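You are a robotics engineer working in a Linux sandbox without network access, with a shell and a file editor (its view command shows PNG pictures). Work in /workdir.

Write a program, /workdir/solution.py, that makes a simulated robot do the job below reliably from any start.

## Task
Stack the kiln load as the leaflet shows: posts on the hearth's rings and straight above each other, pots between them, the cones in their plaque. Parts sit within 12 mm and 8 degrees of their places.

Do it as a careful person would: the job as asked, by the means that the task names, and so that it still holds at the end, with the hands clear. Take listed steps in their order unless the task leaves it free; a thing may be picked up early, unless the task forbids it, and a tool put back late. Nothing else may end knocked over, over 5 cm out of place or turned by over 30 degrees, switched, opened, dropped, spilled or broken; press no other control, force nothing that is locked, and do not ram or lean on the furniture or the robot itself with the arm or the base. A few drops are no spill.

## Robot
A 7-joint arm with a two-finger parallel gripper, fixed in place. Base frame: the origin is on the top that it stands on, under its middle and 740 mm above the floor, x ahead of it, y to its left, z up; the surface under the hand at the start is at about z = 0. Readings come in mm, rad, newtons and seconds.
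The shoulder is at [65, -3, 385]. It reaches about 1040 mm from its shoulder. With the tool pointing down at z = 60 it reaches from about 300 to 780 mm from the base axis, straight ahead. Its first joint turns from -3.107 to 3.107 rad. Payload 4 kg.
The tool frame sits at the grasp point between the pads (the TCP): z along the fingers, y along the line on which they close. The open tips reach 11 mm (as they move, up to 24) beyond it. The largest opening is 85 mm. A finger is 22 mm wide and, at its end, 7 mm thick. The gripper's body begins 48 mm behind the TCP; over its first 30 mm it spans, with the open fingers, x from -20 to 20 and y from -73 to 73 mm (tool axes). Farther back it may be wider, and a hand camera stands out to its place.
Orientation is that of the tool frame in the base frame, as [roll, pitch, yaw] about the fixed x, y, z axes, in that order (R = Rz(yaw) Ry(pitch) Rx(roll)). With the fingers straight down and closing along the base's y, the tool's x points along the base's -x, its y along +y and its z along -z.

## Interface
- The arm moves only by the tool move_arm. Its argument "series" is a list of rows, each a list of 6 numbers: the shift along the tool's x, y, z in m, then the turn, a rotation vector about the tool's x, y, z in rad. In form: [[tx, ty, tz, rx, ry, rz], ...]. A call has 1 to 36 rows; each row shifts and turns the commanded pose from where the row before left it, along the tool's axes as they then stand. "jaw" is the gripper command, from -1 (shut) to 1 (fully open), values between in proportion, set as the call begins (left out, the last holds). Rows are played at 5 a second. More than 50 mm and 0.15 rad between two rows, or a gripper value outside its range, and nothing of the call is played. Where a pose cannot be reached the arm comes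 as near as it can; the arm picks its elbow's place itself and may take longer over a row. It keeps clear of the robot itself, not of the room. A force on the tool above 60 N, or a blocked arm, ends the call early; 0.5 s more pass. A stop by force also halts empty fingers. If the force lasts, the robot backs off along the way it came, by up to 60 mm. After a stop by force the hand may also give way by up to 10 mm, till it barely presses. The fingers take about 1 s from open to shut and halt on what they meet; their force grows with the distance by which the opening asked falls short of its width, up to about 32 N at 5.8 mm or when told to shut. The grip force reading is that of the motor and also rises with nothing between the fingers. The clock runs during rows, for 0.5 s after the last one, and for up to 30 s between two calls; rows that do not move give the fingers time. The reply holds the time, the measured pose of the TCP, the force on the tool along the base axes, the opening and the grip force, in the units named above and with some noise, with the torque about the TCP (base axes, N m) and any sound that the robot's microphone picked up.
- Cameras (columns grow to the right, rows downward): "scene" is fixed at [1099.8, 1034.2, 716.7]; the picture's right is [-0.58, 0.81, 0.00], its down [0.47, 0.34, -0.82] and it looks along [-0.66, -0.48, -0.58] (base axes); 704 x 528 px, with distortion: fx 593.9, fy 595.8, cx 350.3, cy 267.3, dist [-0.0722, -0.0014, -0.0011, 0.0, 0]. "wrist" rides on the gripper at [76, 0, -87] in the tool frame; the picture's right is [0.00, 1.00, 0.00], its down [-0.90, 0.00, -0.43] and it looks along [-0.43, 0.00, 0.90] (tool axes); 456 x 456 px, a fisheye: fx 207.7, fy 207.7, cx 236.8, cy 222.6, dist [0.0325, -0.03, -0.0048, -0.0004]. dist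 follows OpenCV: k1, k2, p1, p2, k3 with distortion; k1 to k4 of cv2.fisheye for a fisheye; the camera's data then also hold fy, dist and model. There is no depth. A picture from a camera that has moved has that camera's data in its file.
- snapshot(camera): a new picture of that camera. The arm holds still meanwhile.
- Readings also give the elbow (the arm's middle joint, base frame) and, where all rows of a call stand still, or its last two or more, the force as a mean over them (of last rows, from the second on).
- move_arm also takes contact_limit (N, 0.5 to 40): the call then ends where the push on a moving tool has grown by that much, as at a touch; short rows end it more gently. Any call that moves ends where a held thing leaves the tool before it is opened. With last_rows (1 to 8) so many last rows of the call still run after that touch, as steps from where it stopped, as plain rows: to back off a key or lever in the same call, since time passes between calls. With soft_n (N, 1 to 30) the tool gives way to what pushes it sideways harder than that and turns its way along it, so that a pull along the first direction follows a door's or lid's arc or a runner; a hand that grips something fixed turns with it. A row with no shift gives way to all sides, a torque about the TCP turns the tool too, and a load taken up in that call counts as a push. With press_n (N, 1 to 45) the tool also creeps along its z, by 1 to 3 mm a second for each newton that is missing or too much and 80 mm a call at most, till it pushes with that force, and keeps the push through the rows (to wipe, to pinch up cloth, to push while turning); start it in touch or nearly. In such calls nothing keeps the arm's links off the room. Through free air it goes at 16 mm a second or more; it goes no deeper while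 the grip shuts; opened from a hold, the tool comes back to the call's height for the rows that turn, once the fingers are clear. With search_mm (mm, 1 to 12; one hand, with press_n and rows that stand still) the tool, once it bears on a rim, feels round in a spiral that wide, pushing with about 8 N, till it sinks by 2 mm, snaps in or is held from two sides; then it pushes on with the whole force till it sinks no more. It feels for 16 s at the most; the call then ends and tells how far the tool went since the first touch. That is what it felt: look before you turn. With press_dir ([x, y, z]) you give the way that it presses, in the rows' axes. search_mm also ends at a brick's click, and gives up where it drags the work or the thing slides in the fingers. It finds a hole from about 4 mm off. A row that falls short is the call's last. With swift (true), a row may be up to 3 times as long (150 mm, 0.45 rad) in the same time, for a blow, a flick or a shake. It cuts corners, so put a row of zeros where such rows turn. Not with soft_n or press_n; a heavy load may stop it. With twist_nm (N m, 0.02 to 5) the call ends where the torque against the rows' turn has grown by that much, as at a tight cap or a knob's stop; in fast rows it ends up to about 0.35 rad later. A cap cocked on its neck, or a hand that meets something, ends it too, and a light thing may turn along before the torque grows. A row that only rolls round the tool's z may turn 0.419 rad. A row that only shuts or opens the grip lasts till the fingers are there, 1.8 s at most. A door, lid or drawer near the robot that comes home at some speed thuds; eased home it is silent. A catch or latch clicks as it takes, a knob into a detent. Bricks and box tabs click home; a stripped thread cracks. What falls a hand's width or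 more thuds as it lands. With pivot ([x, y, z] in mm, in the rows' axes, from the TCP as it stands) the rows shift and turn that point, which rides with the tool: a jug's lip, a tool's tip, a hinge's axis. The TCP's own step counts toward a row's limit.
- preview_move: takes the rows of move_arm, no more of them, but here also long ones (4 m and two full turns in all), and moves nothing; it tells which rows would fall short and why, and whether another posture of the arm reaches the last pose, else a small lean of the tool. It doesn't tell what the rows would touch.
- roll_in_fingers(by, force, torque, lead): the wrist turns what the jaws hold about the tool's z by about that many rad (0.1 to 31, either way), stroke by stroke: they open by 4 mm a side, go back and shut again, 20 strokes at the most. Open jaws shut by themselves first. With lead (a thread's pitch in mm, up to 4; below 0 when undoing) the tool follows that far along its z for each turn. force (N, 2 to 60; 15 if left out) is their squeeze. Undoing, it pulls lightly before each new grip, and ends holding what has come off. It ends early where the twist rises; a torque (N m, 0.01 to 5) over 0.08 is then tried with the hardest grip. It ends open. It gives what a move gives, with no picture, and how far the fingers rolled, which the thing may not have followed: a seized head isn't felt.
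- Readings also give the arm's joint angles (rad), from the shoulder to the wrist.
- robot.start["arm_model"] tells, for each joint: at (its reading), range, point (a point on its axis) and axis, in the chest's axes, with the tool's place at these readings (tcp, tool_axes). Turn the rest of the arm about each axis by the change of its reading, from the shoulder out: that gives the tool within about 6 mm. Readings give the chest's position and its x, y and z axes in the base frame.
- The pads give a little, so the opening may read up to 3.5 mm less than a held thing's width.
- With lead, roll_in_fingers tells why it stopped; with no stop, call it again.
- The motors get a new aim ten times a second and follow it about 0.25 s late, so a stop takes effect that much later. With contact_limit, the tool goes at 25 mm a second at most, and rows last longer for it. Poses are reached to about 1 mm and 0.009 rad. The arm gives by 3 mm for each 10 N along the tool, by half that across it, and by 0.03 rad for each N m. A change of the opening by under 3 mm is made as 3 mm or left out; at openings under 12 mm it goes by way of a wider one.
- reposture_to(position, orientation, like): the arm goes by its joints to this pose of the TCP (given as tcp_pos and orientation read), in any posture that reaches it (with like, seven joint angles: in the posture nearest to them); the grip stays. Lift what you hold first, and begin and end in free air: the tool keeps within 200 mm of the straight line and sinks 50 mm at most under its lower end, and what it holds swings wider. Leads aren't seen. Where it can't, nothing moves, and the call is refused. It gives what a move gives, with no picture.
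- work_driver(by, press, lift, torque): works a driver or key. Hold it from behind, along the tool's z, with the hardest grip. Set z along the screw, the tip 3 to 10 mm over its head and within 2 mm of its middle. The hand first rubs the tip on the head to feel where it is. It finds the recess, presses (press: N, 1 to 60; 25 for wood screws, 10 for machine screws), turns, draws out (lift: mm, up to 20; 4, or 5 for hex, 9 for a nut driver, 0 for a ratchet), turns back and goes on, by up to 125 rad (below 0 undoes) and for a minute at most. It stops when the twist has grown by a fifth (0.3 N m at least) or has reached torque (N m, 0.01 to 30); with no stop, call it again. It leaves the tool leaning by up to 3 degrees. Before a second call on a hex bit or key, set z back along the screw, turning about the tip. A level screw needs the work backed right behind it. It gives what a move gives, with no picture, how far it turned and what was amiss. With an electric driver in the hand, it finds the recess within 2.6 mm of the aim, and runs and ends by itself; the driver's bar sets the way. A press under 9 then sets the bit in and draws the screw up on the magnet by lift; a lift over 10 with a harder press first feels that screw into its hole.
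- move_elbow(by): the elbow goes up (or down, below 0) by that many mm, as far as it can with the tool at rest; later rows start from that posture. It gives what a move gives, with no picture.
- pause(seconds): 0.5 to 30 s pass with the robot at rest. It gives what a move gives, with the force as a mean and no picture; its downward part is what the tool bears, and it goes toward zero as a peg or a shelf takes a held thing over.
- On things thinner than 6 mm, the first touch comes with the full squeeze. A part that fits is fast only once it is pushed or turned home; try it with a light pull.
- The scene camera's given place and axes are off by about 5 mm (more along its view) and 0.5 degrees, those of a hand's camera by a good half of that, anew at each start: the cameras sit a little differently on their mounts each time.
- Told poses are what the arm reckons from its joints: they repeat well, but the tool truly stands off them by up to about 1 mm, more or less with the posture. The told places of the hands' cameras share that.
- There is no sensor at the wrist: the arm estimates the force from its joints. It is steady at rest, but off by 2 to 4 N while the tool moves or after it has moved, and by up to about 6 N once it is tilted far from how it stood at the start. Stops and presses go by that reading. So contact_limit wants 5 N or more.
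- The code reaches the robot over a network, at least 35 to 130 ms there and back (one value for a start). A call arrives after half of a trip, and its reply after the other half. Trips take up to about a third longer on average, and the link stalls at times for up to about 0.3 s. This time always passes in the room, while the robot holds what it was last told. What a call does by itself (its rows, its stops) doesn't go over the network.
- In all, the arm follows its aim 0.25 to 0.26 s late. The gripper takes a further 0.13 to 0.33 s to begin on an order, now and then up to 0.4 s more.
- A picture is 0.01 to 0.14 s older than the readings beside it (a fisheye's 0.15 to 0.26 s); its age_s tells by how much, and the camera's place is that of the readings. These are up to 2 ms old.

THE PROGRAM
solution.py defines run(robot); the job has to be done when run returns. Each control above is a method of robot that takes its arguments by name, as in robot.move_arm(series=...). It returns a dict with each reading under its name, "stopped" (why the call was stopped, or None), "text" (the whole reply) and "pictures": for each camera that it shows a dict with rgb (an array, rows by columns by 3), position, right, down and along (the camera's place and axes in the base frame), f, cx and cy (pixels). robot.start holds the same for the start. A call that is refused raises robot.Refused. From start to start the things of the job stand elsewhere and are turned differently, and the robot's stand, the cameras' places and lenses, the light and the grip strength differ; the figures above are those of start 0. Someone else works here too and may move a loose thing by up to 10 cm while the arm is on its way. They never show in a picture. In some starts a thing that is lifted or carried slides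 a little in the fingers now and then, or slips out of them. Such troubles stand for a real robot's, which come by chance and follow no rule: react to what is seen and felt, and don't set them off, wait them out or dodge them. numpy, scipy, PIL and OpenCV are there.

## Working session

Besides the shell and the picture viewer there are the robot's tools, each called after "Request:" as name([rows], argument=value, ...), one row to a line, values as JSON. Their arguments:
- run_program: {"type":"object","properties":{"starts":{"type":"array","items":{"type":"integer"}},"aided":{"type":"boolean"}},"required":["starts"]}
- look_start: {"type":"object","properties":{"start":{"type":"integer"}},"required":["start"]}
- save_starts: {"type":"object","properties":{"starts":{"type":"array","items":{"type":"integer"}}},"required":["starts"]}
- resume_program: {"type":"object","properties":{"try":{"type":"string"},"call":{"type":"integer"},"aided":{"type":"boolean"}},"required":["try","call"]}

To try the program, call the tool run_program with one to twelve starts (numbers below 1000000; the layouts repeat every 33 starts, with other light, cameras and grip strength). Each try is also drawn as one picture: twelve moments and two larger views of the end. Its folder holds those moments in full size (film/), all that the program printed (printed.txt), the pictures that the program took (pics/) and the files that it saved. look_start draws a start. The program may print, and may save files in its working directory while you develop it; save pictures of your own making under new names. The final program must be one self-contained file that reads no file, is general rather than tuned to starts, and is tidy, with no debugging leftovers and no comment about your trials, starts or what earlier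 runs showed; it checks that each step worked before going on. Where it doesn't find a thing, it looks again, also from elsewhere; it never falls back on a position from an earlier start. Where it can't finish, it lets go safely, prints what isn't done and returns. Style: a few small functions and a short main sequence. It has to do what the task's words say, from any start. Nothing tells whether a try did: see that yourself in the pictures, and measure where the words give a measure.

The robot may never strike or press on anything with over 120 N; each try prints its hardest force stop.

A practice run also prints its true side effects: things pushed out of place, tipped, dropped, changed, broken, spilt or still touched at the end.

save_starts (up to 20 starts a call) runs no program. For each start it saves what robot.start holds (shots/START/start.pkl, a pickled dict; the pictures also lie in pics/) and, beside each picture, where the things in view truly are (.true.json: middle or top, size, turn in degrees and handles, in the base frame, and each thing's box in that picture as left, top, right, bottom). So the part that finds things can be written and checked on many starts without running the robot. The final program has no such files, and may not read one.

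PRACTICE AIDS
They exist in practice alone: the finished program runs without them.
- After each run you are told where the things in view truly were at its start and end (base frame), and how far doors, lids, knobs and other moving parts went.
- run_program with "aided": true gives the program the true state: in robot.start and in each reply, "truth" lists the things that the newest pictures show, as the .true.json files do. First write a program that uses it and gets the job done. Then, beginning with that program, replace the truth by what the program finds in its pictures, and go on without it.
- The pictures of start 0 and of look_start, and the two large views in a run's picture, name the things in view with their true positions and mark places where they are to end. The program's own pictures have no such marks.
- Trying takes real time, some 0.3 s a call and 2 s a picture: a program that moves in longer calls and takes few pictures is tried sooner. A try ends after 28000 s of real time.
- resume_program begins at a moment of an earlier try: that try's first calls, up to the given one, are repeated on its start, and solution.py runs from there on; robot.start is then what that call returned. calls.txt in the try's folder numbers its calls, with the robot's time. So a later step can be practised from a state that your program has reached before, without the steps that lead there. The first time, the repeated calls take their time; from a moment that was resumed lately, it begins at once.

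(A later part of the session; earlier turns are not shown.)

```bash
cd /workdir && cat src/a_geom.py src/b_parts.py src/c_see.py
```

```text
"""Stacks the kiln load as the leaflet shows. Lengths are in mm; poses are 4 x 4 matrices in the base frame."""
from contextlib import suppress
from copy import copy
from dataclasses import dataclass
from itertools import product

import cv2
import numpy as np
from numpy.linalg import inv, norm
from scipy.spatial.transform import Rotation


# ---------------------------------------------------------------- poses

def shift(x=0.0, y=0.0, z=0.0):
    pose = np.eye(4)
    pose[:3, 3] = x, y, z
    return pose


def spin(vector):
    pose = np.eye(4)
    pose[:3, :3] = cv2.Rodrigues(np.array(vector, float))[0]
    return pose


def turn(axis, degrees):
    return spin(np.eye(3)["xyz".index(axis)] * np.radians(degrees))


def turned(pose, rotation):
    """The pose turned on the spot, about the base's axes."""
    return shift(*pose[:3, 3]) @ rotation @ shift(*-pose[:3, 3]) @ pose


def ring_of_shifts(radius):
    return [shift(*apply(turn("z", yaw), (radius, 0, 0))) for yaw in range(0, 360, 60)]


def rotvec(pose):
    return Rotation.from_matrix(pose[:3, :3]).as_rotvec()


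def apply(pose, points):
    return np.asarray(points, float) @ pose[:3, :3].T + pose[:3, 3]


def unit(vectors):
    return vectors / (norm(vectors, axis=-1, keepdims=True) + 1e-12)


def aim(heading, tilt=0.0, roll=0.0):
    """The tool pointing down, its fingers tipped by tilt toward the heading, where its camera is."""
    return turn("z", heading) @ turn("y", -tilt) @ turn("x", 180) @ turn("z", roll)


def bearing(vector):
    return np.degrees(np.arctan2(vector[1], vector[0]))


def lean(pose):
    return np.degrees(np.arccos(np.clip(pose[2, 2], -1, 1)))


def apart(a, b):
    """How far two poses differ; a degree counts as 1.5 mm."""
    return max(norm(a[:3, 3] - b[:3, 3]), 1.5 * np.degrees(norm(rotvec(inv(a) @ b))))

# ---------------------------------------------------------------- the parts

BOARD = 12.0            # top of the board that the parts stand on
BOARD_TINT = 0.23, -0.21


def lathe(*profile, sides=32, start=0.0):
    """Rings of corners, from the bottom up, for a profile of (radius, height)."""
    angles = np.radians(start + np.arange(sides) * 360 / sides)
    return np.array([np.c_[r * np.cos(angles), r * np.sin(angles), np.full(sides, z)] for r, z in profile])


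def box(length, width, height):
    return lathe((0.5 ** 0.5, 0), (0.5 ** 0.5, 1), sides=4, start=45) * [length, width, height]


@dataclass(eq=False)
class Kind:
    """A part's shape, with its origin under its middle and its front toward +y."""
    name: str
    count: int
    rings: np.ndarray
    tint: tuple             # log(red / green), log(blue / green)
    repeat: float = 0.0     # the turn after which it looks the same; 0 if it is round
    mouth: float = 0.0      # a pot's inner radius
    marks: tuple = ()       # circles on its top
    leans: float = 0.0      # its tilt when it rests on an edge
    lies: float = 0.0       # its tilt when it has fallen over

    @property
    def height(self):
        return self.rings[-1, 0, 2]

    @property
    def radius(self):
        return norm(self.rings[..., :2], axis=-1).max()

    @property
    def rim(self):
        return lathe((self.mouth, self.height))[0] if self.mouth else self.rings[-1]

    @property
    def flip(self):
        return shift(z=self.height) @ turn("x", 180)

    def fallen(self):
        """A block that looks from above as the part does when it lies with its top toward -y."""
        side = np.c_[self.rings[..., 0].max(1), self.height / 2 - self.rings[:, 0, 2], np.zeros(len(self.rings))]
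        edge = np.r_[side, side[::-1] * [-1, 1, 1]]
        return Kind(self.name, self.count, np.array([edge, edge + [0, 0, -self.rings[..., 1].min()]]), self.tint, 360)


POST_PLACES = [apply(turn("z", angle), (66.5, 0, 0)) for angle in (-90, 30, 150)]
SOCKETS = [(x, 0, 0) for x in (35.7, 0, -35.7)]
CONE_SHAPE = lathe((11.7, 0), (11.7, 16), (3, 60), sides=3, start=90)

HEARTH = Kind("hearth", 1, lathe((103.5, 0), (103.5, 36), sides=6), (0.05, -0.13), 120,
              marks=[lathe((17, 36))[0] + place for place in POST_PLACES])
LEAFLET = Kind("leaflet", 1, box(420, 2, 297), (0.03, -0.06))
TALL = Kind("tall post", 3, lathe((13, 0), (13, 60)), (0.25, -0.38), lies=90)
SHORT = Kind("short post", 3, lathe((13, 0), (13, 40)), (0.09, -0.08), lies=90)
CUP = Kind("cup", 3, lathe((16.7, 0), (19.4, 6), (22.2, 14), (23.8, 24), (24, 35), (23.7, 46)), (-0.18, 0.23),
           mouth=20, leans=30, lies=85)
DISH = Kind("dish", 3, lathe((16.5, 0), (19.7, 4), (23.1, 10), (24.5, 18), (24.7, 28)), (0.73, -0.16),
            mouth=21, leans=35, lies=80)
VASE = Kind("vase", 2, lathe((13.5, 0), (18, 6), (21.7, 14), (22.3, 22), (21.5, 30), (18.2, 38), (13.6, 46),
                             (12.4, 54), (12.7, 62)), (-0.18, -0.2), mouth=9, lies=95)
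SHELF = Kind("shelf", 2, lathe((87.5, 0), (87.5, 8), sides=64), (0.19, -0.34), leans=20)
PLAQUE = Kind("plaque", 1, box(108, 34, 16), (0.05, -0.1), 180,
              marks=[lathe((12.5, 16))[0] + socket for socket in SOCKETS])
YELLOW = Kind("yellow cone", 1, CONE_SHAPE, (0.16, -0.75), 120)
ORANGE = Kind("orange cone", 1, CONE_SHAPE, (0.5, -0.65), 120)
PURPLE = Kind("purple cone", 1, CONE_SHAPE, (0.26, 0.33), 120)
CONES = [YELLOW, ORANGE, PURPLE]
PARTS = [SHELF, CUP, DISH, VASE, *CONES, PLAQUE, TALL, SHORT]


@dataclass(eq=False)
class Thing:
    kind: Kind
    pose: np.ndarray

    @property
    def middle(self):
        return apply(self.pose, (0, 0, self.kind.height / 2))

    @property
    def corners(self):
        return apply(self.pose, self.kind.rings.reshape(-1, 3))

    @property
    def top(self):
        return self.corners[:, 2].max()

    @property
    def upright(self):
        return lean(self.pose) < 6

    @property
    def fallen(self):
        return lean(self.pose) > 60

    @property
    def inverted(self):
        return lean(self.pose) > 135

    def under(self, points, margin=0.0):
        """Whether the points lie over or under the thing."""
        return self.distance(points * [1, 1, 0] + self.middle * [0, 0, 1]) < margin

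    def distance(self, points):
        """How far the points are outside the thing."""
        local, rings, half = apply(inv(self.pose), points), self.kind.rings, self.kind.height / 2
        if rings.shape[1] in (4, 6):
            sides = (rings[0] + np.roll(rings[0], 1, 0))[:, :2] / 2
            across = (local[..., :2] @ unit(sides).T - norm(sides, axis=1)).max(-1)
        else:
            radius = np.interp(local[..., 2], rings[:, 0, 2], norm(rings[:, 0, :2], axis=1))
            across = np.hypot(local[..., 0], local[..., 1]) - radius
        along = np.abs(local[..., 2] - half) - half
        return np.hypot(np.maximum(across, 0), np.maximum(along, 0)) + np.minimum(np.maximum(across, along), 0)


def fixture(rings, pose):
    return Thing(Kind("fixture", 1, rings, (0, 0)), pose)


ROBOT_STAND = [fixture(box(220, 354, 36), shift(13, 40, 65)), fixture(lathe((29, 0), (29, 1200)), shift(-50, 173, 0)),
               fixture(lathe((55, 0), (55, 440)), shift(60, 0, 0))]
TABLE = fixture(box(4000, 4000, 100), shift(z=-100))


def ware_board(hearth):
    """The board that carries the hearth, and its two blocks for the shelves."""
    return [fixture(box(880, 330, BOARD), hearth @ shift(0, 50, -BOARD)),
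            *(fixture(box(70, 70, 40), hearth @ shift(x, -20, 0)) for x in (-350, 350))]


def back_wall(hearth):
    """The wall behind the bench, as far out as its lamp stands."""
    return fixture(box(3000, 100, 1500), hearth @ shift(0, -560, -BOARD))


def kiln_load(hearth):
    """The leaflet's steps: each part at its place."""
    def layer(post, pot, level):
        posts = [(post, x, y, level) for x, y, _ in POST_PLACES]
        pots = [(pot, -0.79 * x, -0.79 * y, level) for x, y, _ in POST_PLACES]
        return posts + pots + [(SHELF, 0, 0, level + post.height)]

    places = layer(TALL, CUP, 36) + layer(SHORT, DISH, 104)
    places += [(VASE, 44.5, -27.5, 152), (VASE, -44.5, -27.5, 152), (PLAQUE, 0, 43, 152)]
    places += [(cone, x, 43, 162) for cone, (x, _, _) in zip(CONES, SOCKETS)]
    return [Thing(kind, hearth @ shift(*place)) for kind, *place in places]


# ---------------------------------------------------------------- the hand

def tip_reach(opening):
    """How far the finger tips stand out beyond the TCP."""
    return np.sqrt(57.2 ** 2 - (opening / 2 - 5.3) ** 2) - 33.1


def hand_balls(opening):
    """The hand and wrist as balls (x, y, z, radius) in the tool frame."""
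    y, z = opening / 2, tip_reach(opening)
    corner = (55 + y / 5, -77 - y / 4)
    rods = [((y + 3.5, z - 3.5), (y + 3.5, z - 34), 7.5, 3.7), ((y + 8, z - 42), (y + 25, z - 51), 6, 7.5),
            ((y + 7.5, z - 44), (13, -77), 13, 6.5), ((y + 25, z - 51), corner, 6, 8), (corner, (30, -86), 6, 10)]
    balls = [(x, side * b, c, radius) for start, end, half, radius in rods for b, c in np.linspace(start, end, 5)
             for x in (-half, 0, half) for side in (1, -1)]
    balls += [(a, b, -73, 15) for a, b in product((-18, 18), (-14, 0, 14))] + [(0, b, -92, 30) for b in (-14, 14)]
    balls += [(0, 0, c, 39) for c in range(-115, -320, -24)]
    balls += [(58, b, -158, 21) for b in (-24, 0, 24)] + [(82, 0, -99, 21), (-48, 0, -102, 22)]
    return np.array(balls)


# ---------------------------------------------------------------- seeing

def sample(image, pixels, border=cv2.BORDER_REPLICATE):
    grid = np.atleast_3d(pixels).astype(np.float32) if pixels.ndim == 3 else pixels[None].astype(np.float32)
    values = cv2.remap(image, grid, None, cv2.INTER_LINEAR, borderMode=border)
    return values if pixels.ndim == 3 else values[0]


def edge_directions(image, noise):
    """Cosine and sine of twice the direction across the edges, fading out where there is only noise."""
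    gx, gy = (cv2.Sobel(image, cv2.CV_32F, *order, scale=1 / 8) for order in ((1, 0), (0, 1)))
    xx, xy, yy = (gx * gx).sum(2), (gx * gy).sum(2), (gy * gy).sum(2)
    return np.dstack([xx - yy, 2 * xy]) / (xx + yy + noise ** 2)[..., None]


class Camera:
    """What is learnt about a camera: how it sits on its mount, and its colour cast."""

    def __init__(self):
        self.offset, self.cast = np.eye(4), np.zeros(2)


class View:
    """One picture, with the hand masked out."""

    def __init__(self, picture, camera, tool=None, opening=0.0):
        self.camera, self.fisheye, self.dist = camera, picture["model"] == "fisheye", picture["dist"]
        self.focal, self.centre = np.array([picture["f"], picture["fy"]]), np.array([picture["cx"], picture["cy"]])
        self.told = shift(*picture["position"])
        self.told[:3, :3] = np.transpose([picture["right"], picture["down"], picture["along"]])
        light = np.log(cv2.GaussianBlur(picture["rgb"].astype(np.float32), (0, 0), 0.7) + 8)
        self.tints = cv2.GaussianBlur(light[..., ::2] - light[..., 1:2], (0, 0), 0.5)
        self.image = np.dstack([light.mean(2), 2 * self.tints])
        self.edges = edge_directions(self.image, 0.025)
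        rows, columns = np.indices(self.image.shape[:2])
        self.glare = np.float32(np.clip((np.median(picture["rgb"], axis=2) - 185) / 30, 0, 1))
        self.blank = np.float32(cv2.erode(picture["rgb"].min(2), np.ones((5, 5))) > 246)
        self.clear = np.ones(rows.shape, np.float32)
        if self.fisheye:
            self.clear[np.hypot(columns - self.centre[0], rows - self.centre[1]) > len(rows) / 2 - 5] = 0
            balls = hand_balls(opening)
            centres = apply(tool, balls[balls[:, 2] > -95, :3])
            sizes = self.focal[0] * balls[balls[:, 2] > -95, 3] / norm(centres - self.pose[:3, 3], axis=1)
            for pixel, size in zip(self.project(centres), sizes):
                cv2.circle(self.clear, [int(v) for v in pixel], int(size + 6), 0, -1)

    @property
    def pose(self):
        return self.told @ self.camera.offset

    def project(self, points):
        local = apply(inv(self.pose), points)
        k, flat = self.dist, local[..., :2]
        if self.fisheye:
            angle = np.minimum(np.arctan2(norm(flat, axis=-1), local[..., 2]), 1.4)[..., None]
            return unit(flat) * angle * np.polyval([*k[::-1], 1], angle ** 2) * self.focal + self.centre
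        flat = np.clip(flat / np.maximum(local[..., 2:], 1), -1, 1)
        square = (flat ** 2).sum(-1, keepdims=True)
        return flat * np.polyval([k[1], k[0], 1], square) * self.focal + self.centre

    def below(self, level, things):
        """The view of what is below the level, with the things masked out where they stand higher."""
        view, highs = copy(self), [thing.corners[thing.corners[:, 2] > level] for thing in things if thing.top > level]
        view.clear = self.clear.copy()
        for corners in highs:
            cv2.fillConvexPoly(view.clear, cv2.convexHull(np.int32(self.project(corners).round())), 0)
        return view

    def shows(self, pixels):
        return sample(self.clear, pixels, cv2.BORDER_CONSTANT) > 0.99

    def likeness(self, kind, pixels):
        """How well the colour at these pixels suits the kind, from 0 to 1. Glare suits every kind a little."""
        miss = sample(self.tints, pixels) - self.camera.cast - kind.tint
        along = miss @ unit(np.array(kind.tint))
        spread = 0.08 + 0.4 * norm(kind.tint)
        off = (along / spread) ** 2 + ((miss ** 2).sum(-1) - along ** 2) / (0.45 * spread) ** 2
        return np.maximum(np.exp(-off / 2), 0.4 * sample(self.glare, pixels))


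def outline(thing, view):
    """Points and tangents along a thing's silhouette, its near end's edge and its marks, where the view shows them."""
    rings, eye = thing.kind.rings, apply(inv(thing.pose), view.pose[:3, 3])
    corners = rings.reshape(-1, 3)
    axes = np.linalg.svd([corners.mean(0) - eye])[2]
    rays = (corners - eye) @ axes.T
    hull = cv2.convexHull((rays[:, 1:] / rays[:, :1]).astype(np.float32) * 1000, returnPoints=False).ravel()
    keep = np.abs(hull // rings.shape[1] - np.roll(hull, 1) // rings.shape[1]) <= 1
    loops = [thing.kind.rim, *thing.kind.marks] if eye[2] > thing.kind.height else [rings[0]] * int(eye[2] < 0)
    starts = np.vstack([corners[hull][keep], *loops])
    ways = np.vstack([corners[np.roll(hull, 1)][keep], *(np.roll(loop, 1, 0) for loop in loops)]) - starts
    pixels = view.project(apply(thing.pose, [starts, starts + ways]))
    ends = np.cumsum(norm(pixels[1] - pixels[0], axis=1) + 1e-6)
    count = int(np.clip(ends[-1] / 2, 8, 160))
    index, part = np.divmod(np.interp((np.arange(count) + 0.5) / count * ends[-1], [0, *ends], range(len(ends) + 1)), 1)
    index = index.astype(int)
    points = apply(thing.pose, starts[index] + ways[index] * part[:, None])
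    pixels = view.project(points)
    normals = unit(view.project(points + unit(ways[index]) @ thing.pose[:3, :3].T) - pixels)[:, ::-1] * [1, -1]
    shown = view.shows(pixels) & (sample(view.blank, pixels) < 0.5)
    return points[shown], pixels[shown], normals[shown], shown.mean()


def edge_misses(thing, view, reach):
    """For each outline point: how many pixels the nearest edge is off, and how that changes with the point."""
    points, pixels, normals, _ = outline(thing, view)
    if len(points) < 4:
        return np.zeros((0, 3)), np.zeros((0, 3)), np.zeros(0)
    steps = np.arange(-reach - 0.75, reach + 0.8, 0.25)
    profile = sample(view.image, pixels[:, None] + normals[:, None] * steps[:, None])
    slope = norm(profile[:, 6:] - profile[:, :-6], axis=2)
    left, mid, right = slope[:, :-2], slope[:, 1:-1], slope[:, 2:]
    peaks = np.sqrt(mid) * (mid >= left) * (mid >= right) * (mid > 0.03) * np.exp(-(steps[4:-4] / reach) ** 2)
    rows, best = np.arange(len(points)), peaks.argmax(1)
    a, b, c = left[rows, best], mid[rows, best], right[rows, best]
    misses = steps[4:-4][best] + 0.125 * (a - c) / np.minimum(a - 2 * b + c, -1e-9)
    slopes = ((view.project(points + np.eye(3)[:, None] * 0.1) - pixels) * normals).sum(2).T / 0.1
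    found = peaks.max(1) > 0
    return points[found], slopes[found], misses[found]


def adjust(things, views, freedom, frame=None, camera_freedom=np.zeros(6), reaches=(6, 5, 4, 3, 2, 2, 1.5)):
    """Fits the things' outlines to the edges in the views.

    freedom tells how far each may shift (mm) and turn (rad) along the axes of the frame, by default
    the base's axes at its middle. With camera_freedom the camera's place on its mount is fitted too."""
    scales = np.r_[camera_freedom, np.tile(freedom, len(things))]
    total = np.zeros(len(scales))
    for reach in reaches:
        frames = [shift(*thing.middle) if frame is None else frame for thing in things]
        matrix, vector = np.eye(len(scales)), -total
        for (i, thing), view in product(enumerate(things, 1), views):
            points, slopes, misses = edge_misses(thing, view, reach)
            rows = np.zeros((len(points), len(scales)))
            for column, about, sign in ((0, view.pose, -1), (6 * i, frames[i - 1], 1)):
                moments = np.cross(points - about[:3, 3], slopes)
                rows[:, column:column + 6] = sign * np.c_[slopes @ about[:3, :3], moments @ about[:3, :3]]
            weighted = (rows * scales).T / (1 + (3 * misses / reach) ** 2)
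            matrix += weighted @ (rows * scales)
            vector += weighted @ misses
        step = np.linalg.solve(matrix, vector)
        total += step
        moves = [shift(*part[:3]) @ spin(part[3:]) for part in (step * scales).reshape(-1, 6)]
        views[0].camera.offset = views[0].camera.offset @ moves[0]
        for thing, about, move in zip(things, frames, moves[1:]):
            thing.pose = about @ move @ inv(about) @ thing.pose


def match(thing, views):
    """How well the views bear a thing out: by its edges, by its colour, and how much of it they show."""
    sums = np.zeros(3)
    for view in views:
        _, pixels, normals, share = outline(thing, view)
        if share > 0.3:
            x, y = normals.T
            edges = (sample(view.edges, pixels) * np.c_[x * x - y * y, 2 * x * y]).sum(1)
            inner = view.project(thing.middle) * 0.4 + pixels * 0.6
            sums += share * np.array([edges.mean(), view.likeness(thing.kind, inner).mean(), 1])
    return (*sums[:2] / max(sums[2], 1e-6), sums[2])


def likely_places(kind, views, area, level, count):
    """Upright poses at which the views, seen from above, show the edge of the kind's top and its colour."""
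    cell = 2.0 if kind.radius < 40 else 4.0
    low, high = np.array(area[0]), np.array(area[1])
    grid = low + np.dstack(np.meshgrid(*(np.arange(0, span, cell) for span in high - low)))
    yaws = np.arange(0, kind.repeat or 1, 400 / kind.radius)
    scores, weights = np.zeros((len(yaws), *grid.shape[:2])), 0.3
    for view in views:
        top, body = (view.project(np.dstack([grid, np.full(grid.shape[:2], level + part * kind.height)]))
                     for part in (1, 0.4))
        shown = view.shows(top).astype(np.float32)
        edges = edge_directions(sample(view.image, top), 0.025) * shown[..., None]
        likeness, size = view.likeness(kind, body).astype(np.float32) * view.shows(body), 0.5 * kind.radius / cell
        blobs = cv2.GaussianBlur(likeness, (0, 0), min(size, 5)) - cv2.GaussianBlur(likeness, (0, 0), 2.2 * size)
        rims = [rim_scores(edges, apply(turn("z", yaw), kind.rim)[:, :2] / cell) for yaw in yaws]
        scores = scores + np.array([cv2.dilate(rim + blobs, np.ones((3, 3))) for rim in rims]) * shown
        weights = weights + shown
    best, poses = cv2.GaussianBlur((scores / weights).max(0), (0, 0), 1), []
    for _ in range(count):
        row, column = np.unravel_index(best.argmax(), best.shape)
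        poses.append(shift(*grid[row, column], level) @ turn("z", yaws[scores[:, row, column].argmax()]))
        cv2.circle(best, (int(column), int(row)), int(max(kind.radius / 2, 20) / cell), -1, -1)
    return poses


def rim_scores(edges, polygon):
    """At each cell, how well the edge directions round it follow the polygon."""
    half = int(np.abs(polygon).max()) + 2
    template = np.zeros((2 * half + 1, 2 * half + 1, 2), np.float32)
    for a, b in zip(polygon, np.roll(polygon, 1, 0)):
        angle = 2 * np.radians(bearing(b - a) + 90)
        cv2.line(template, *(np.round([a, b]).astype(int) + half).tolist(), (np.cos(angle), np.sin(angle)))
    template /= max(norm(template, axis=2).sum(), 30)
    return sum(cv2.filter2D(edges[..., i], -1, template[..., i], borderType=cv2.BORDER_CONSTANT) for i in (0, 1))


def freedom(kind, rise=0.0, tilt=0.0):
    """How far a standing thing may shift and turn in a fit."""
    return np.array([20, 20, rise, tilt, tilt, 0.4 if kind.repeat or tilt else 0])


def quality(thing, views):
    edges, colour, shown = match(thing, views)
    return edges * min(1.0, colour / 0.4) * min(1.0, shown / 0.5)


def best_fit(kind, poses, views, free, frame=None):
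    things = [Thing(kind, pose) for pose in poses]
    for thing in things:
        adjust([thing], views, free, frame, reaches=(5, 5, 4, 3, 2, 1.5))
    return max(things, key=lambda thing: quality(thing, views))


def resting(kind, pose, floor):
    """The pose let down till the part bears on the floor, or on what that stands on."""
    points = apply(pose, np.linspace(kind.rings * [0, 0, 1], kind.rings, 5).reshape(-1, 3))
    return shift(z=(np.where(floor.under(points, -3), floor.top, floor.pose[2, 3]) - points[:, 2]).max()) @ pose


def tipped(kind, middle, yaw, tilt, floor):
    return resting(kind, shift(*middle) @ turn("z", yaw) @ turn("x", tilt) @ shift(z=-kind.height / 2), floor)


def standing(kind, pose, views, floor):
    """The best fit of a part near the pose: upright, or leaning or upside down if that suits the views better."""
    poses = [resting(kind, pose @ turn("z", yaw), floor) for yaw in range(0, 120 if kind in CONES else 1, 30)]
    thing = Thing(kind, resting(kind, best_fit(kind, poses, views, freedom(kind)).pose, floor))
    if not kind.leans or not 0.15 < quality(thing, views) < 0.85:
        return thing
    poses = [tipped(kind, thing.middle, yaw, kind.leans, floor) for yaw in range(0, 360, 30)]
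    poses += [thing.pose @ kind.flip] * bool(kind.mouth)
    other = best_fit(kind, poses, views, freedom(kind, rise=3, tilt=0.2))
    return other if lean(other.pose) > 12 and quality(other, views) > quality(thing, views) + 0.06 else thing


def lying(kind, pose, views, floor):
    """The best fit of a part that lies about along the pose's y."""
    poses = [tipped(kind, pose[:3, 3], bearing(pose[:3, 0]) + yaw, kind.lies, floor) for yaw in (0, -15, 15, 180)]
    return best_fit(kind, poses, views, freedom(kind, rise=2, tilt=0.2))


def find_parts(kind, count, views, floors, known):
    """Up to count parts of a kind on or beside the floors, other than the things already known."""
    def is_new(thing, others):
        return all(other.distance(thing.middle) > 3 for other in others)

    def best(least):
        chosen = []
        for thing in sorted(merit, key=merit.get, reverse=True):
            chosen += [thing] * bool(merit[thing] > least and is_new(thing, known + chosen))
        return chosen[:count]

    merit, least = {}, 0.42 if kind in CONES else 0.52
    parts = [thing for thing in known if thing.kind in PARTS]
    for (shape, fit), floor in product([(kind, standing)] + [(kind.fallen(), lying)] * bool(kind.lies), floors):
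        if len(best(least + 0.2)) == count:
            break
        masked = [view.below(floor.top + 0.7 * shape.height, parts) for view in views]
        margin, spare = (110, 12) if floor.top < BOARD + 1 else (kind.radius + 10, 2)
        area = floor.corners.min(0)[:2] - margin, floor.corners.max(0)[:2] + margin
        for pose in likely_places(shape, masked, area, floor.top, count + spare):
            guess = Thing(shape, pose)
            if is_new(guess, known) and match(guess, masked)[1] > 0.15 and len(best(least + 0.2)) < count:
                thing = fit(kind, pose, masked, floor)
                merit[thing] = quality(thing, masked) - 0.1 * thing.fallen
                say('      guess', kind.name, fit.__name__, thing.middle, round(lean(thing.pose)), round(quality(thing, masked), 2)) if merit[thing] > 0.3 else 0  # DEV
    return best(least)


def find_hearth(views):
    """The hearth, turned so that its board lies round it as the views show; or None."""
    places = likely_places(HEARTH, views, [(-300, -900), (1000, 900)], BOARD, 3)
    hearth = best_fit(HEARTH, [pose @ turn("z", yaw) for pose in places for yaw in (0, 60)], views, freedom(HEARTH))
    poses = [hearth.pose @ turn("z", yaw) for yaw in range(0, 360, 60)]
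    boards = [ware_board(pose)[0] for pose in poses]
    for board in boards:
        adjust([board], views, freedom(HEARTH))
    edges = [match(board, views)[0] for board in boards]
    say('   board', np.array(edges), match(hearth, views)[0])  # DEV
    return Thing(HEARTH, poses[np.argmax(edges)]) if min(max(edges), match(hearth, views)[0]) > 0.35 else None


def find_leaflet(views, hearth):
    """The white sheet that leans behind the board, by its being bluer than the table round it."""
    rim = np.array([*product(range(-200, 201, 20), [0], [0]), *product((-210, 210), [0], range(10, 290, 14))])
    inward = np.array([(-np.sign(x), 0, 0) if z else (0, 0, 1) for x, _, z in rim]) * 10
    stands = np.array([hearth.pose @ turn("z", yaw) @ turn("x", 30) for yaw in range(-36, 37, 4)])
    offsets = np.array([(x, y, -BOARD) for x in range(-450, 451, 15) for y in range(-330, -100, 10)])
    offsets = offsets @ hearth.pose[:3, :3].T
    borders = [np.array([apply(stand, rim + side * inward) for stand in stands])[:, None] + offsets[:, None]
               for side in (1, -1)]
    scores = 0
    for view in views:
        inner, outer = (view.project(border.reshape(-1, len(rim), 3)) for border in borders)
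        steps = (sample(view.image, inner) - sample(view.image, outer)) @ [0.5, -0.25, 0.5]
        scores = scores + (np.clip(steps, -0.25, 0.25) * view.shows(inner) * view.shows(outer)).sum(1)
    best = zip(*np.divmod(np.argsort(-scores)[:8], len(offsets)))
    return best_fit(LEAFLET, [shift(*offsets[j]) @ stands[i] for i, j in best], views, np.array([20, 20, 0, 0, 0, 0.2]))
```

```bash
cd /workdir && cat src/d_arm.py src/e_plan.py; cat tmp/calib_all.py; echo ------; cat tmp/calib.py; echo -----; cat tmp/startup.py
```

```text
# ---------------------------------------------------------------- the arm

class Trouble(Exception):
    """A step did not work out."""


def through(poses, step):
    """Poses a row apart on straight lines through the given ones, without the first."""
    found = []
    for a, b in zip(poses, poses[1:]):
        way, about = b[:3, 3] - a[:3, 3], rotvec(b @ inv(a))
        count = int(max(norm(way), norm(about) / 0.003) / step) + 1
        found += [shift(*part * way) @ turned(a, spin(part * about)) for part in np.arange(1, count + 1) / count]
    return found


class Arm:
    """Moves the arm, and relates its joint angles to the tool's pose."""

    def __init__(self, robot):
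        self.robot, self.reading, model = robot, robot.start, robot.start["arm_model"]
        points = np.add([*model["point"], model["tcp"]], robot.start["chest position"])
        self.shoulder, self.lengths = np.r_[points[0, :2], points[1, 2]], norm(np.diff(points[1::2], axis=0), axis=1)
        self.limits = np.array(model["range"])
        self.limits[0, 1] = 1.83        # beyond this the upper arm meets the pole on its stand
        self.pose, self.shut = self.measured, False

    @property
    def measured(self):
        orientation = Rotation.from_euler("xyz", self.reading["orientation"])
        return shift(*self.reading["tcp_pos"]) @ spin(orientation.as_rotvec())

    @property
    def joints(self):
        return np.array(self.reading["joint angles"])

    @property
    def width(self):
        return self.reading["gripper_width"]

    @property
    def holding(self):
        return self.shut and self.width > 4

    def slack(self, joints):
        return np.minimum(joints - self.limits[:, 0], self.limits[:, 1] - joints).min(-1)

    def forward(self, joints):
        """The tool's poses, the elbow's and the wrist's places for rows of joint angles."""
        upper = Rotation.from_euler("ZYZ", joints[:, :3] * [1, 1, -1])
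        fore = upper * Rotation.from_rotvec(joints[:, 3:4] * [0, 1, 0])
        hand = fore * Rotation.from_euler("ZYZ", joints[:, 4:] * [-1, 1, -1] + [0, 0, np.pi])
        links = [link.apply([0, 0, length]) for link, length in zip((upper, fore, hand), self.lengths)]
        elbow, wrist, tool = self.shoulder + np.cumsum(links, axis=0)
        poses = np.tile(np.eye(4), (len(joints), 1, 1))
        poses[:, :3, :3], poses[:, :3, 3] = hand.as_matrix(), tool
        return poses, elbow, wrist

    def postures(self, poses, twist=0.0):
        """Joint angles for tool poses: the elbow up but away from the pole, the fifth joint near twist."""
        a, b, c = self.lengths
        x, y, z = (wrist := poses[:, :3, 3] - c * poses[:, :3, 2] - self.shoulder).T
        elbow = np.arccos(np.clip((x * x + y * y + z * z - a * a - b * b) / (2 * a * b), -1, 1))
        pitch = np.arctan2(np.hypot(x, y), z) - np.arctan2(b * np.sin(elbow), a + b * np.cos(elbow))
        swivel = Rotation.from_rotvec(unit(wrist) * 1.6 * np.maximum(np.arctan2(y, x) - 1.66, 0)[:, None])
        arm = np.c_[np.arctan2(y, x), pitch, 0 * x]
        upper = swivel * Rotation.from_euler("ZYZ", arm)
        arm = np.where(swivel.magnitude()[:, None] > 0, upper.as_euler("ZYZ") * [1, 1, -1], arm)
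        fore = upper * Rotation.from_rotvec(elbow[:, None] * [0, 1, 0])
        fifth, sixth, seventh = (fore.inv() * Rotation.from_matrix(poses[:, :3, :3])).as_euler("ZYZ").T
        flip = np.cos(fifth + twist) < 0
        fifth, seventh = (np.angle(np.exp(1j * (np.pi * flip - angle))) for angle in (fifth, seventh - np.pi))
        return np.c_[arm, elbow, fifth, np.where(flip, -sixth, sixth), seventh]

    def play(self, poses, opening=None, **options):
        """Runs through the poses and comes to rest; tells why it was stopped, if it was."""
        steps = [inv(a) @ b for a, b in zip([self.pose] + poses, poses)]
        rows = [np.r_[step[:3, 3] / 1000, rotvec(step)].tolist() for step in steps] + [[0.0] * 6] * (1 + bool(poses))
        if opening is not None:
            options["jaw"], self.shut = min(opening / 42.5 - 1, 1.0), opening == 0
        for first in range(0, len(rows), 36):
            self.reading = self.robot.move_arm(series=rows[first:first + 36], **options)
            if self.reading["stopped"]:
                self.pose = self.measured
                return self.reading["stopped"]
        self.pose = ([self.pose] + poses)[-1]

    def confirm(self, stopped):
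        """Raises Trouble unless the arm got there. Near full stretch it needs a moment to settle."""
        if not stopped and apart(self.pose, self.measured) > 3:
            stopped = self.play([self.pose] * 3)
        if stopped or apart(self.pose, self.measured) > 8:
            self.pose = self.measured
            raise Trouble(stopped or "the arm fell short")

    def go(self, *goals, step=40.0, **options):
        """Goes straight through the goals."""
        self.confirm(self.play(through([self.pose, *goals], step), **options))

    def feel_down(self, goal):
        """Goes slowly to the goal; tells whether it met something on the way."""
        return bool(self.play(through([self.pose, goal], 1.5), contact_limit=6))

    def swing(self, posture):
        """Goes straight by the joints to the posture, in short stretches."""
        count = int(np.abs(posture - self.joints)[:6].max() / 0.7) + 1
        for joints in np.linspace(self.joints, posture, count + 1)[1:]:
            pose = self.forward(joints[None])[0][0]
            angles = Rotation.from_matrix(pose[:3, :3]).as_euler("xyz")
            try:
                self.reading = self.robot.reposture_to(position=pose[:3, 3].tolist(), orientation=angles.tolist(),
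                                                       like=joints.tolist())
                self.pose = pose
                self.confirm(self.reading["stopped"])
            except self.robot.Refused:
                say('   REFUSED hop', joints)  # DEV
                self.go(*self.forward(np.linspace(self.joints, joints, 9)[1:])[0])

    def get_ready(self):
        """Rises, turns the elbow away from the wall, draws in clear of the pole, and takes the usual posture."""
        with suppress(Trouble):
            self.go(shift(z=max(280 - self.pose[2, 3], 0)) @ self.pose)
        if self.joints[0] < 0.5:
            self.swing(np.r_[0.6, self.joints[1:]])
        ready = turn("z", min(bearing(self.pose[:3, 3]), 60)) @ shift(480, 0, 390) @ aim(0)
        self.go(shift(*(ready - self.pose)[:3, 3]) @ self.pose)
        self.swing(self.postures(ready[None])[0])


# ---------------------------------------------------------------- planning

CARRY_LEVEL = BOARD + VASE.height       # nothing that stands loose on the board is higher
ABOVE = 30.0                            # a part is felt down from this high, as it may have slid in the fingers
# Grips: the part's width, the height on it, and how far the finger tips go beyond that.
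GRIPS = {TALL: [(26, 46, 16)], SHORT: [(26, 28, 14)], CUP: [(48, 34, 14)], DISH: [(49, 22, 13)],
         VASE: [(44, 22, 12), (25, 56, 8)], PLAQUE: [(34, 11, 7)], **dict.fromkeys(CONES, [(17.5, 15, 5.3)])}


@dataclass
class Hold:
    """The tool's pose in a part's frame as the fingers close and once it hangs in them, and the fingers' widths."""
    closing: np.ndarray
    carrying: np.ndarray
    width: float
    opening: float
    release: float


def sloped(degrees):
    """A shelf resting on its far side with the gripped side raised, which keeps the knuckles off the board."""
    return shift(x=-70) @ turn("y", -degrees) @ shift(x=70)


def holds(thing):
    """The ways to grip a part. A shelf is pinched by its rim."""
    kind, found = thing.kind, []
    if kind is SHELF:
        for roll in (90, -90):
            level = shift(85.5, 0, 4) @ aim(180, 90, roll)
            on_block = [Hold(shift(81, 0, 6) @ aim(180, tilt, roll), level, 8, 70 - tilt / 2, 42) for tilt in (62, 55)]
            found += on_block if thing.top < 100 else [Hold(sloped(3) @ level, level, 8, 36, 42)]
    else:
        tilts = (45, 60, 75) + ((90, 115, 135, -65, -90, -115) if thing.fallen else (0, 15, -15, 30, -30))
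        tilts, nearer_base = ((120, 135, 150, 180, -135, -150), 8) if thing.inverted else (tilts, 0)
        for (width, height, beyond), tilt, heading in product(GRIPS[kind], tilts, (0, 180) if kind in CONES else (0,)):
            overlap = min(beyond, 6) if abs(tilt) > 40 else beyond
            pinch = shift(0, 2.9 * (kind in CONES), height - nearer_base)
            tool = pinch @ aim(heading, tilt) @ shift(z=overlap - tip_reach(width))
            found.append(Hold(tool, tool, width, width + 16, width + 12))
    return found


def way_out(grasp):
    """The open hand draws back from a part, then rises to where its camera sees it well."""
    near = grasp @ shift(z=-40)
    return [near, shift(z=45) @ near]


def gaps(poses, balls, obstacles):
    """The gap between the balls and each obstacle (first axis) at each of the tool's poses; 99 if it is wide."""
    points = (poses[..., :3, :3] @ balls[:, :3].T + poses[..., :3, 3:]).swapaxes(-1, -2)
    low, high = (pick(points.reshape(-1, 3) + sign * 65, axis=0) for pick, sign in ((np.min, -1), (np.max, 1)))
    found = np.full((len(obstacles), *poses.shape[:-2]), 99.0)
    for i, obstacle in enumerate(obstacles):
        if (obstacle.corners.max(0) > low).all() and (obstacle.corners.min(0) < high).all():
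            found[i] = (obstacle.distance(points) - balls[:, 3]).min(-1)
    return found


def forearm_free(arm, postures, obstacles):
    """Whether the forearm is clear of the obstacles in each of the postures."""
    axis = np.linspace(*arm.forward(postures)[1:], 9)
    high = [obstacle for obstacle in obstacles if obstacle.top > axis[..., 2].min() - 55]
    return np.all([obstacle.distance(axis).min(0) > 55 for obstacle in high], axis=0)


def grasp_costs(arm, grasps, opening, obstacles, slide=np.eye(4)):
    """How awkward each grasp is, for the joints and for what stands round it; infinite if it won't do."""
    lifts = np.array([shift(z=rise) @ slide for rise in (3, 25, 50)])
    ways = np.array([[grasp, grasp @ shift(z=-20), *way_out(grasp), *(lifts @ grasp)] for grasp in grasps])
    postures = arm.postures(ways.reshape(-1, 4, 4))
    slack = (arm.slack(postures) * forearm_free(arm, postures, obstacles)).reshape(len(grasps), -1).min(1)
    costs, usable = np.full(len(grasps), np.inf), slack > 0.1
    if usable.any():
        room = gaps(ways[usable], hand_balls(opening), obstacles).min(-1)
        costs[usable] = np.where(room.min(0) > 0.5, (np.maximum(14 - room, 0) ** 2).sum(0), np.inf)
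    return costs + 150 * np.maximum(0.6 - slack, 0) + 25 * (1 + grasps[:, 2, 2])


def load_balls(opening, kind=None, carrying=None):
    """The hand and the part that it carries, with room for that to slide."""
    corners = apply(inv(carrying), kind.rings[:, ::max(1, kind.rings.shape[1] // 16)].reshape(-1, 3)) if kind else []
    return np.array([*hand_balls(opening), *((*corner, 0 if kind is SHELF else 10) for corner in corners)])


def steeper(pose, tilt):
    """The pose with the fingers no more than tilt from straight down."""
    excess = max(0, 180 - lean(pose) - tilt)
    return turned(pose, spin(unit(np.cross(pose[:3, 2], (0, 0, -1))) * np.radians(excess)))


def clear_over(arm, stops, twists, balls, obstacles):
    """Raises three tool poses till the joints' straight ways between them are free. Gives their postures, or None."""
    shares = np.maximum(1 - np.abs(np.linspace(0, 2, 25)[:, None] - [0, 1, 2]), 0)
    ceiling = max(420, stops[:, 2, 3].max())
    while stops[:, 2, 3].max() <= ceiling:
        postures = arm.postures(stops, twists)
        poses, free = arm.forward(shares @ postures)[0], forearm_free(arm, shares @ postures, obstacles)
        lowest = (poses[:, 2, :3] @ balls[:, :3].T - balls[:, 3]).min(1) + poses[:, 2, 3]
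        tight = (lowest < CARRY_LEVEL + 12) | (gaps(poses, balls, obstacles).min(0) < 20) | ~free
        if not tight.any():
            return postures if arm.slack(postures).min() > 0.08 else None
        stops[:, 2, 3] += 12 * shares[tight].max(0)
    return None


def route(arm, twist, start, goal, balls, obstacles):
    """A way over everything: the pose to rise to, and the postures that lead on to above the goal; or None."""
    first, usual = arm.postures(start[None], twist)[0], arm.postures(goal[None])[0]
    lasts = [last for last in (usual, arm.postures(goal[None], usual[4] + np.pi)[0]) if abs(last[4]) < 2.3]
    for last, tilt in product(sorted(lasts, key=lambda last: norm(last - first)), (90, 45, 0)):
        middle = steeper(arm.forward((first + last)[None] / 2)[0][0], tilt)
        middle[:3, 3] = (start + goal)[:3, 3] / 2
        stops = np.array([start, middle, goal])
        postures = clear_over(arm, stops, np.linspace(first[4], last[4], 3), balls, obstacles)
        if postures is not None:
            return stops[0], postures
    return None


def draw_out(thing):
    """The shift that brings a part out from under the robot's stand, if it reaches under it."""
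    plate, slide = ROBOT_STAND[0], np.zeros(3)
    while plate.under(thing.corners + slide, 10).any():
        slide[:2] += 5 * unit((thing.middle - plate.middle)[:2])
    return shift(*slide)


def lift_off(thing, grasp):
    return [shift(z=rise) @ draw_out(thing) @ grasp for rise in (3, 60 if thing.kind is SHELF else 25)]


@dataclass
class Move:
    """A part, how it is held, the tool's poses for taking it and letting it go, and the pose that it then has."""
    thing: Thing
    hold: Hold
    grasp: np.ndarray
    release: np.ndarray
    goal: np.ndarray


def rehearse(arm, move, scenery):
    """Whether there are ways to the part, and with it to its place."""
    thing, hold, others = move.thing, move.hold, [each for each in scenery if each is not move.thing]
    open_hand = load_balls(max(arm.width, hold.opening))
    fetch = route(arm, arm.joints[4], arm.pose, way_out(move.grasp)[-1], open_hand, scenery)
    return fetch and route(arm, fetch[1][-1, 4], lift_off(thing, move.grasp)[-1], shift(z=ABOVE) @ move.release,
                           load_balls(hold.width, thing.kind, hold.carrying), others)


def plan_move(arm, things, place, scenery, skip=0):
    """The least awkward move that brings one of the things to the place, or None; the best few may be skipped."""
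    kind, options = place.kind, []
    step, slope = (3, sloped(4)) if kind is SHELF else (kind.repeat or 15, np.eye(4))
    turns = np.array([turn("z", yaw) for yaw in np.arange(0, 360, step)])
    sides = np.r_[turns, kind.flip @ turns] if kind in (TALL, SHORT) else turns
    for thing, hold in ((thing, hold) for thing in things for hold in holds(thing)):
        others = [each for each in scenery if each is not thing]
        grasps, releases = thing.pose @ sides @ hold.closing, place.pose @ turns @ slope @ hold.carrying
        first, last = arm.postures(grasps)[:, 6:], arm.postures(releases)[:, 6]
        costs = 2 * (np.abs(first - arm.joints[6]) + np.abs(last - first))
        costs += grasp_costs(arm, grasps, hold.opening, others, draw_out(thing))[:, None]
        if np.isfinite(costs).any():
            costs += grasp_costs(arm, releases, hold.release, others)
        options += [(costs[i, j], Move(thing, hold, grasps[i], releases[j], place.pose @ turns[j]))
                    for i, j in np.argwhere(costs < np.inf)]
    options.sort(key=lambda option: option[0])
    ranks = np.unique(np.geomspace(1, len(options), 40).astype(int)) - 1 if options else []
    say('   options', len(options), [round(o[0]) for o in options[:3]])  # DEV
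    return next((options[rank][1] for rank in np.roll(ranks, -skip) if rehearse(arm, options[rank][1], scenery)), None)
import sys; sys.path.insert(0,'tmp')
from calib import *
rng=np.random.default_rng(int(sys.argv[1]))
runs=[r.split('/')[1] for r in sorted(glob.glob('runs/02[1-7]*')+glob.glob('runs/03[02]*')) if '026_' not in r][int(sys.argv[1])::2]
out=[]
for run in runs:
    try: vs,sc,H0=prep(run)
    except Exception as e: continue
    T=LAY[int(run.split('start')[1])%33]['H']; cam=vs[0].camera; row=[norm((H0.pose-T)[:2,3]),abs((bearing(H0.pose[:3,0])-bearing(T[:3,0])+180)%360-180)]
    a=rng.uniform(0,360); far=shift(*apply(turn('z',a),(45,0,0)))@T@turn('z',rng.uniform(-4,4))
    for start,multi in ((H0.pose,0),(H0.pose,1),(far,1)):
        cam.offset=np.eye(4); H=Thing(HEARTH,start)
        if multi: H=best_fit(HEARTH,[s@start for s in (np.eye(4),*ring_of_shifts(18),*ring_of_shifts(36))],vs,freedom(HEARTH))
        adjust([H],vs,freedom(HEARTH),camera_freedom=CAMERA_FREEDOM,reaches=(6,5,4,3,2,2) if multi else (12,10,8,6,4,3,2,2))
        row+=[norm((H.pose-T)[:2,3]),match(H,vs)[0]]
    out.append((run,row))
pickle.dump(out,open(f'tmp/calib{sys.argv[1]}.pkl','wb'))
------
import sys,warnings; warnings.filterwarnings('ignore')
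from dev import *
import kiln; kiln.say=lambda *a:0
LAY=pickle.load(open('tmp/layouts.pkl','rb')); LAY[1]=LAY[34]
def first(run):
    f=open(f'runs/{run}/calls.pkl','rb'); cs=[]; files=sorted(glob.glob(f'runs/{run}/pics/*.png'),key=lambda p:int(os.path.basename(p).split('_')[0]))
    while sum('wrist' in c[2]['pictures'] for c in cs)<5:
        c=pickle.load(f); cs.append(c)
        for cam,p in c[2]['pictures'].items():
            k=next(x for x in files if x.endswith(cam+'.png')); files.remove(k); p['rgb']=cv2.imread(k)[:,:,::-1].copy(); p['file']=k
    return cs
def prep(run):
    cs=first(run); cam=Camera(); vs=wviews(cs,cam); sc=View(cs[0][2]['pictures']['scene'],Camera()); return vs,sc,find_hearth([sc])
if __name__=='__main__':
    vs,sc,H=prep(sys.argv[1]); print(H.pose[:3,3],bearing(H.pose[:3,0])); ims=[crop(v,[H],270,1.4) for v in vs]
    adjust([H], vs, freedom(HEARTH), camera_freedom=CAMERA_FREEDOM, reaches=(12, 10, 8, 6, 4, 3, 2, 2))
    print(H.pose[:3,3],bearing(H.pose[:3,0]),vs[0].camera.offset[:3,3],rotvec(vs[0].camera.offset)*1e3,[round(match(H,[v])[0],2) for v in vs])
    sheet('a',ims+[crop(v,[H],270,1.4) for v in vs],5)
-----
import sys,warnings; warnings.filterwarnings('ignore')
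from dev import *
import kiln
class Fake:
    class Refused(Exception): pass
    count=0
    def __init__(s,start): s.start=start; s.r=dict(start); s.pose=rpose(start); s.t=0
    def reply(s,q):
        s.r={**s.r,'tcp_pos':s.pose[:3,3],'orientation':Rotation.from_matrix(s.pose[:3,:3]).as_euler('xyz'),'joint angles':q,'stopped':None}; return s.r
    def move_arm(s,series,jaw=None,**k):
        for r in series: s.pose=s.pose@shift(*np.array(r[:3])*1000)@spin(r[3:])
        return s.reply(s.arm.postures(s.pose[None],s.r['joint angles'][4])[0])
    def reposture_to(s,position,orientation,like):
        s.t+=.8+np.abs(np.array(like)-s.r['joint angles']).max()/.35
        s.pose=rpose({'tcp_pos':position,'orientation':orientation}); return s.reply(like)
    def snapshot(s,camera): return s.start
class Done(Exception): pass
for n in sys.argv[1:]:
    f=Fake(lib.load(int(n))); b=Bench(f); f.arm=b.arm; sv=b.survey; res=[]
    kiln.say=lambda *a: res.append(np.round([max(a[1]),np.sort(a[1])[-2],a[2]],2)) if 'board' in a[0] else 0
    def survey(l): res.append(len(sv(l))); res.append(round(f.t)); res.append(len(sv(LOOKOUTS[1]))); raise Done
    b.survey=survey
    try: b.get_bearings()
    except Done: print(n,b.hearth.pose[:2,3].round(),round(bearing(b.hearth.pose[:3,0])),*res,flush=True)
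    except Trouble as t: print(n,'TROUBLE',t,res)
```

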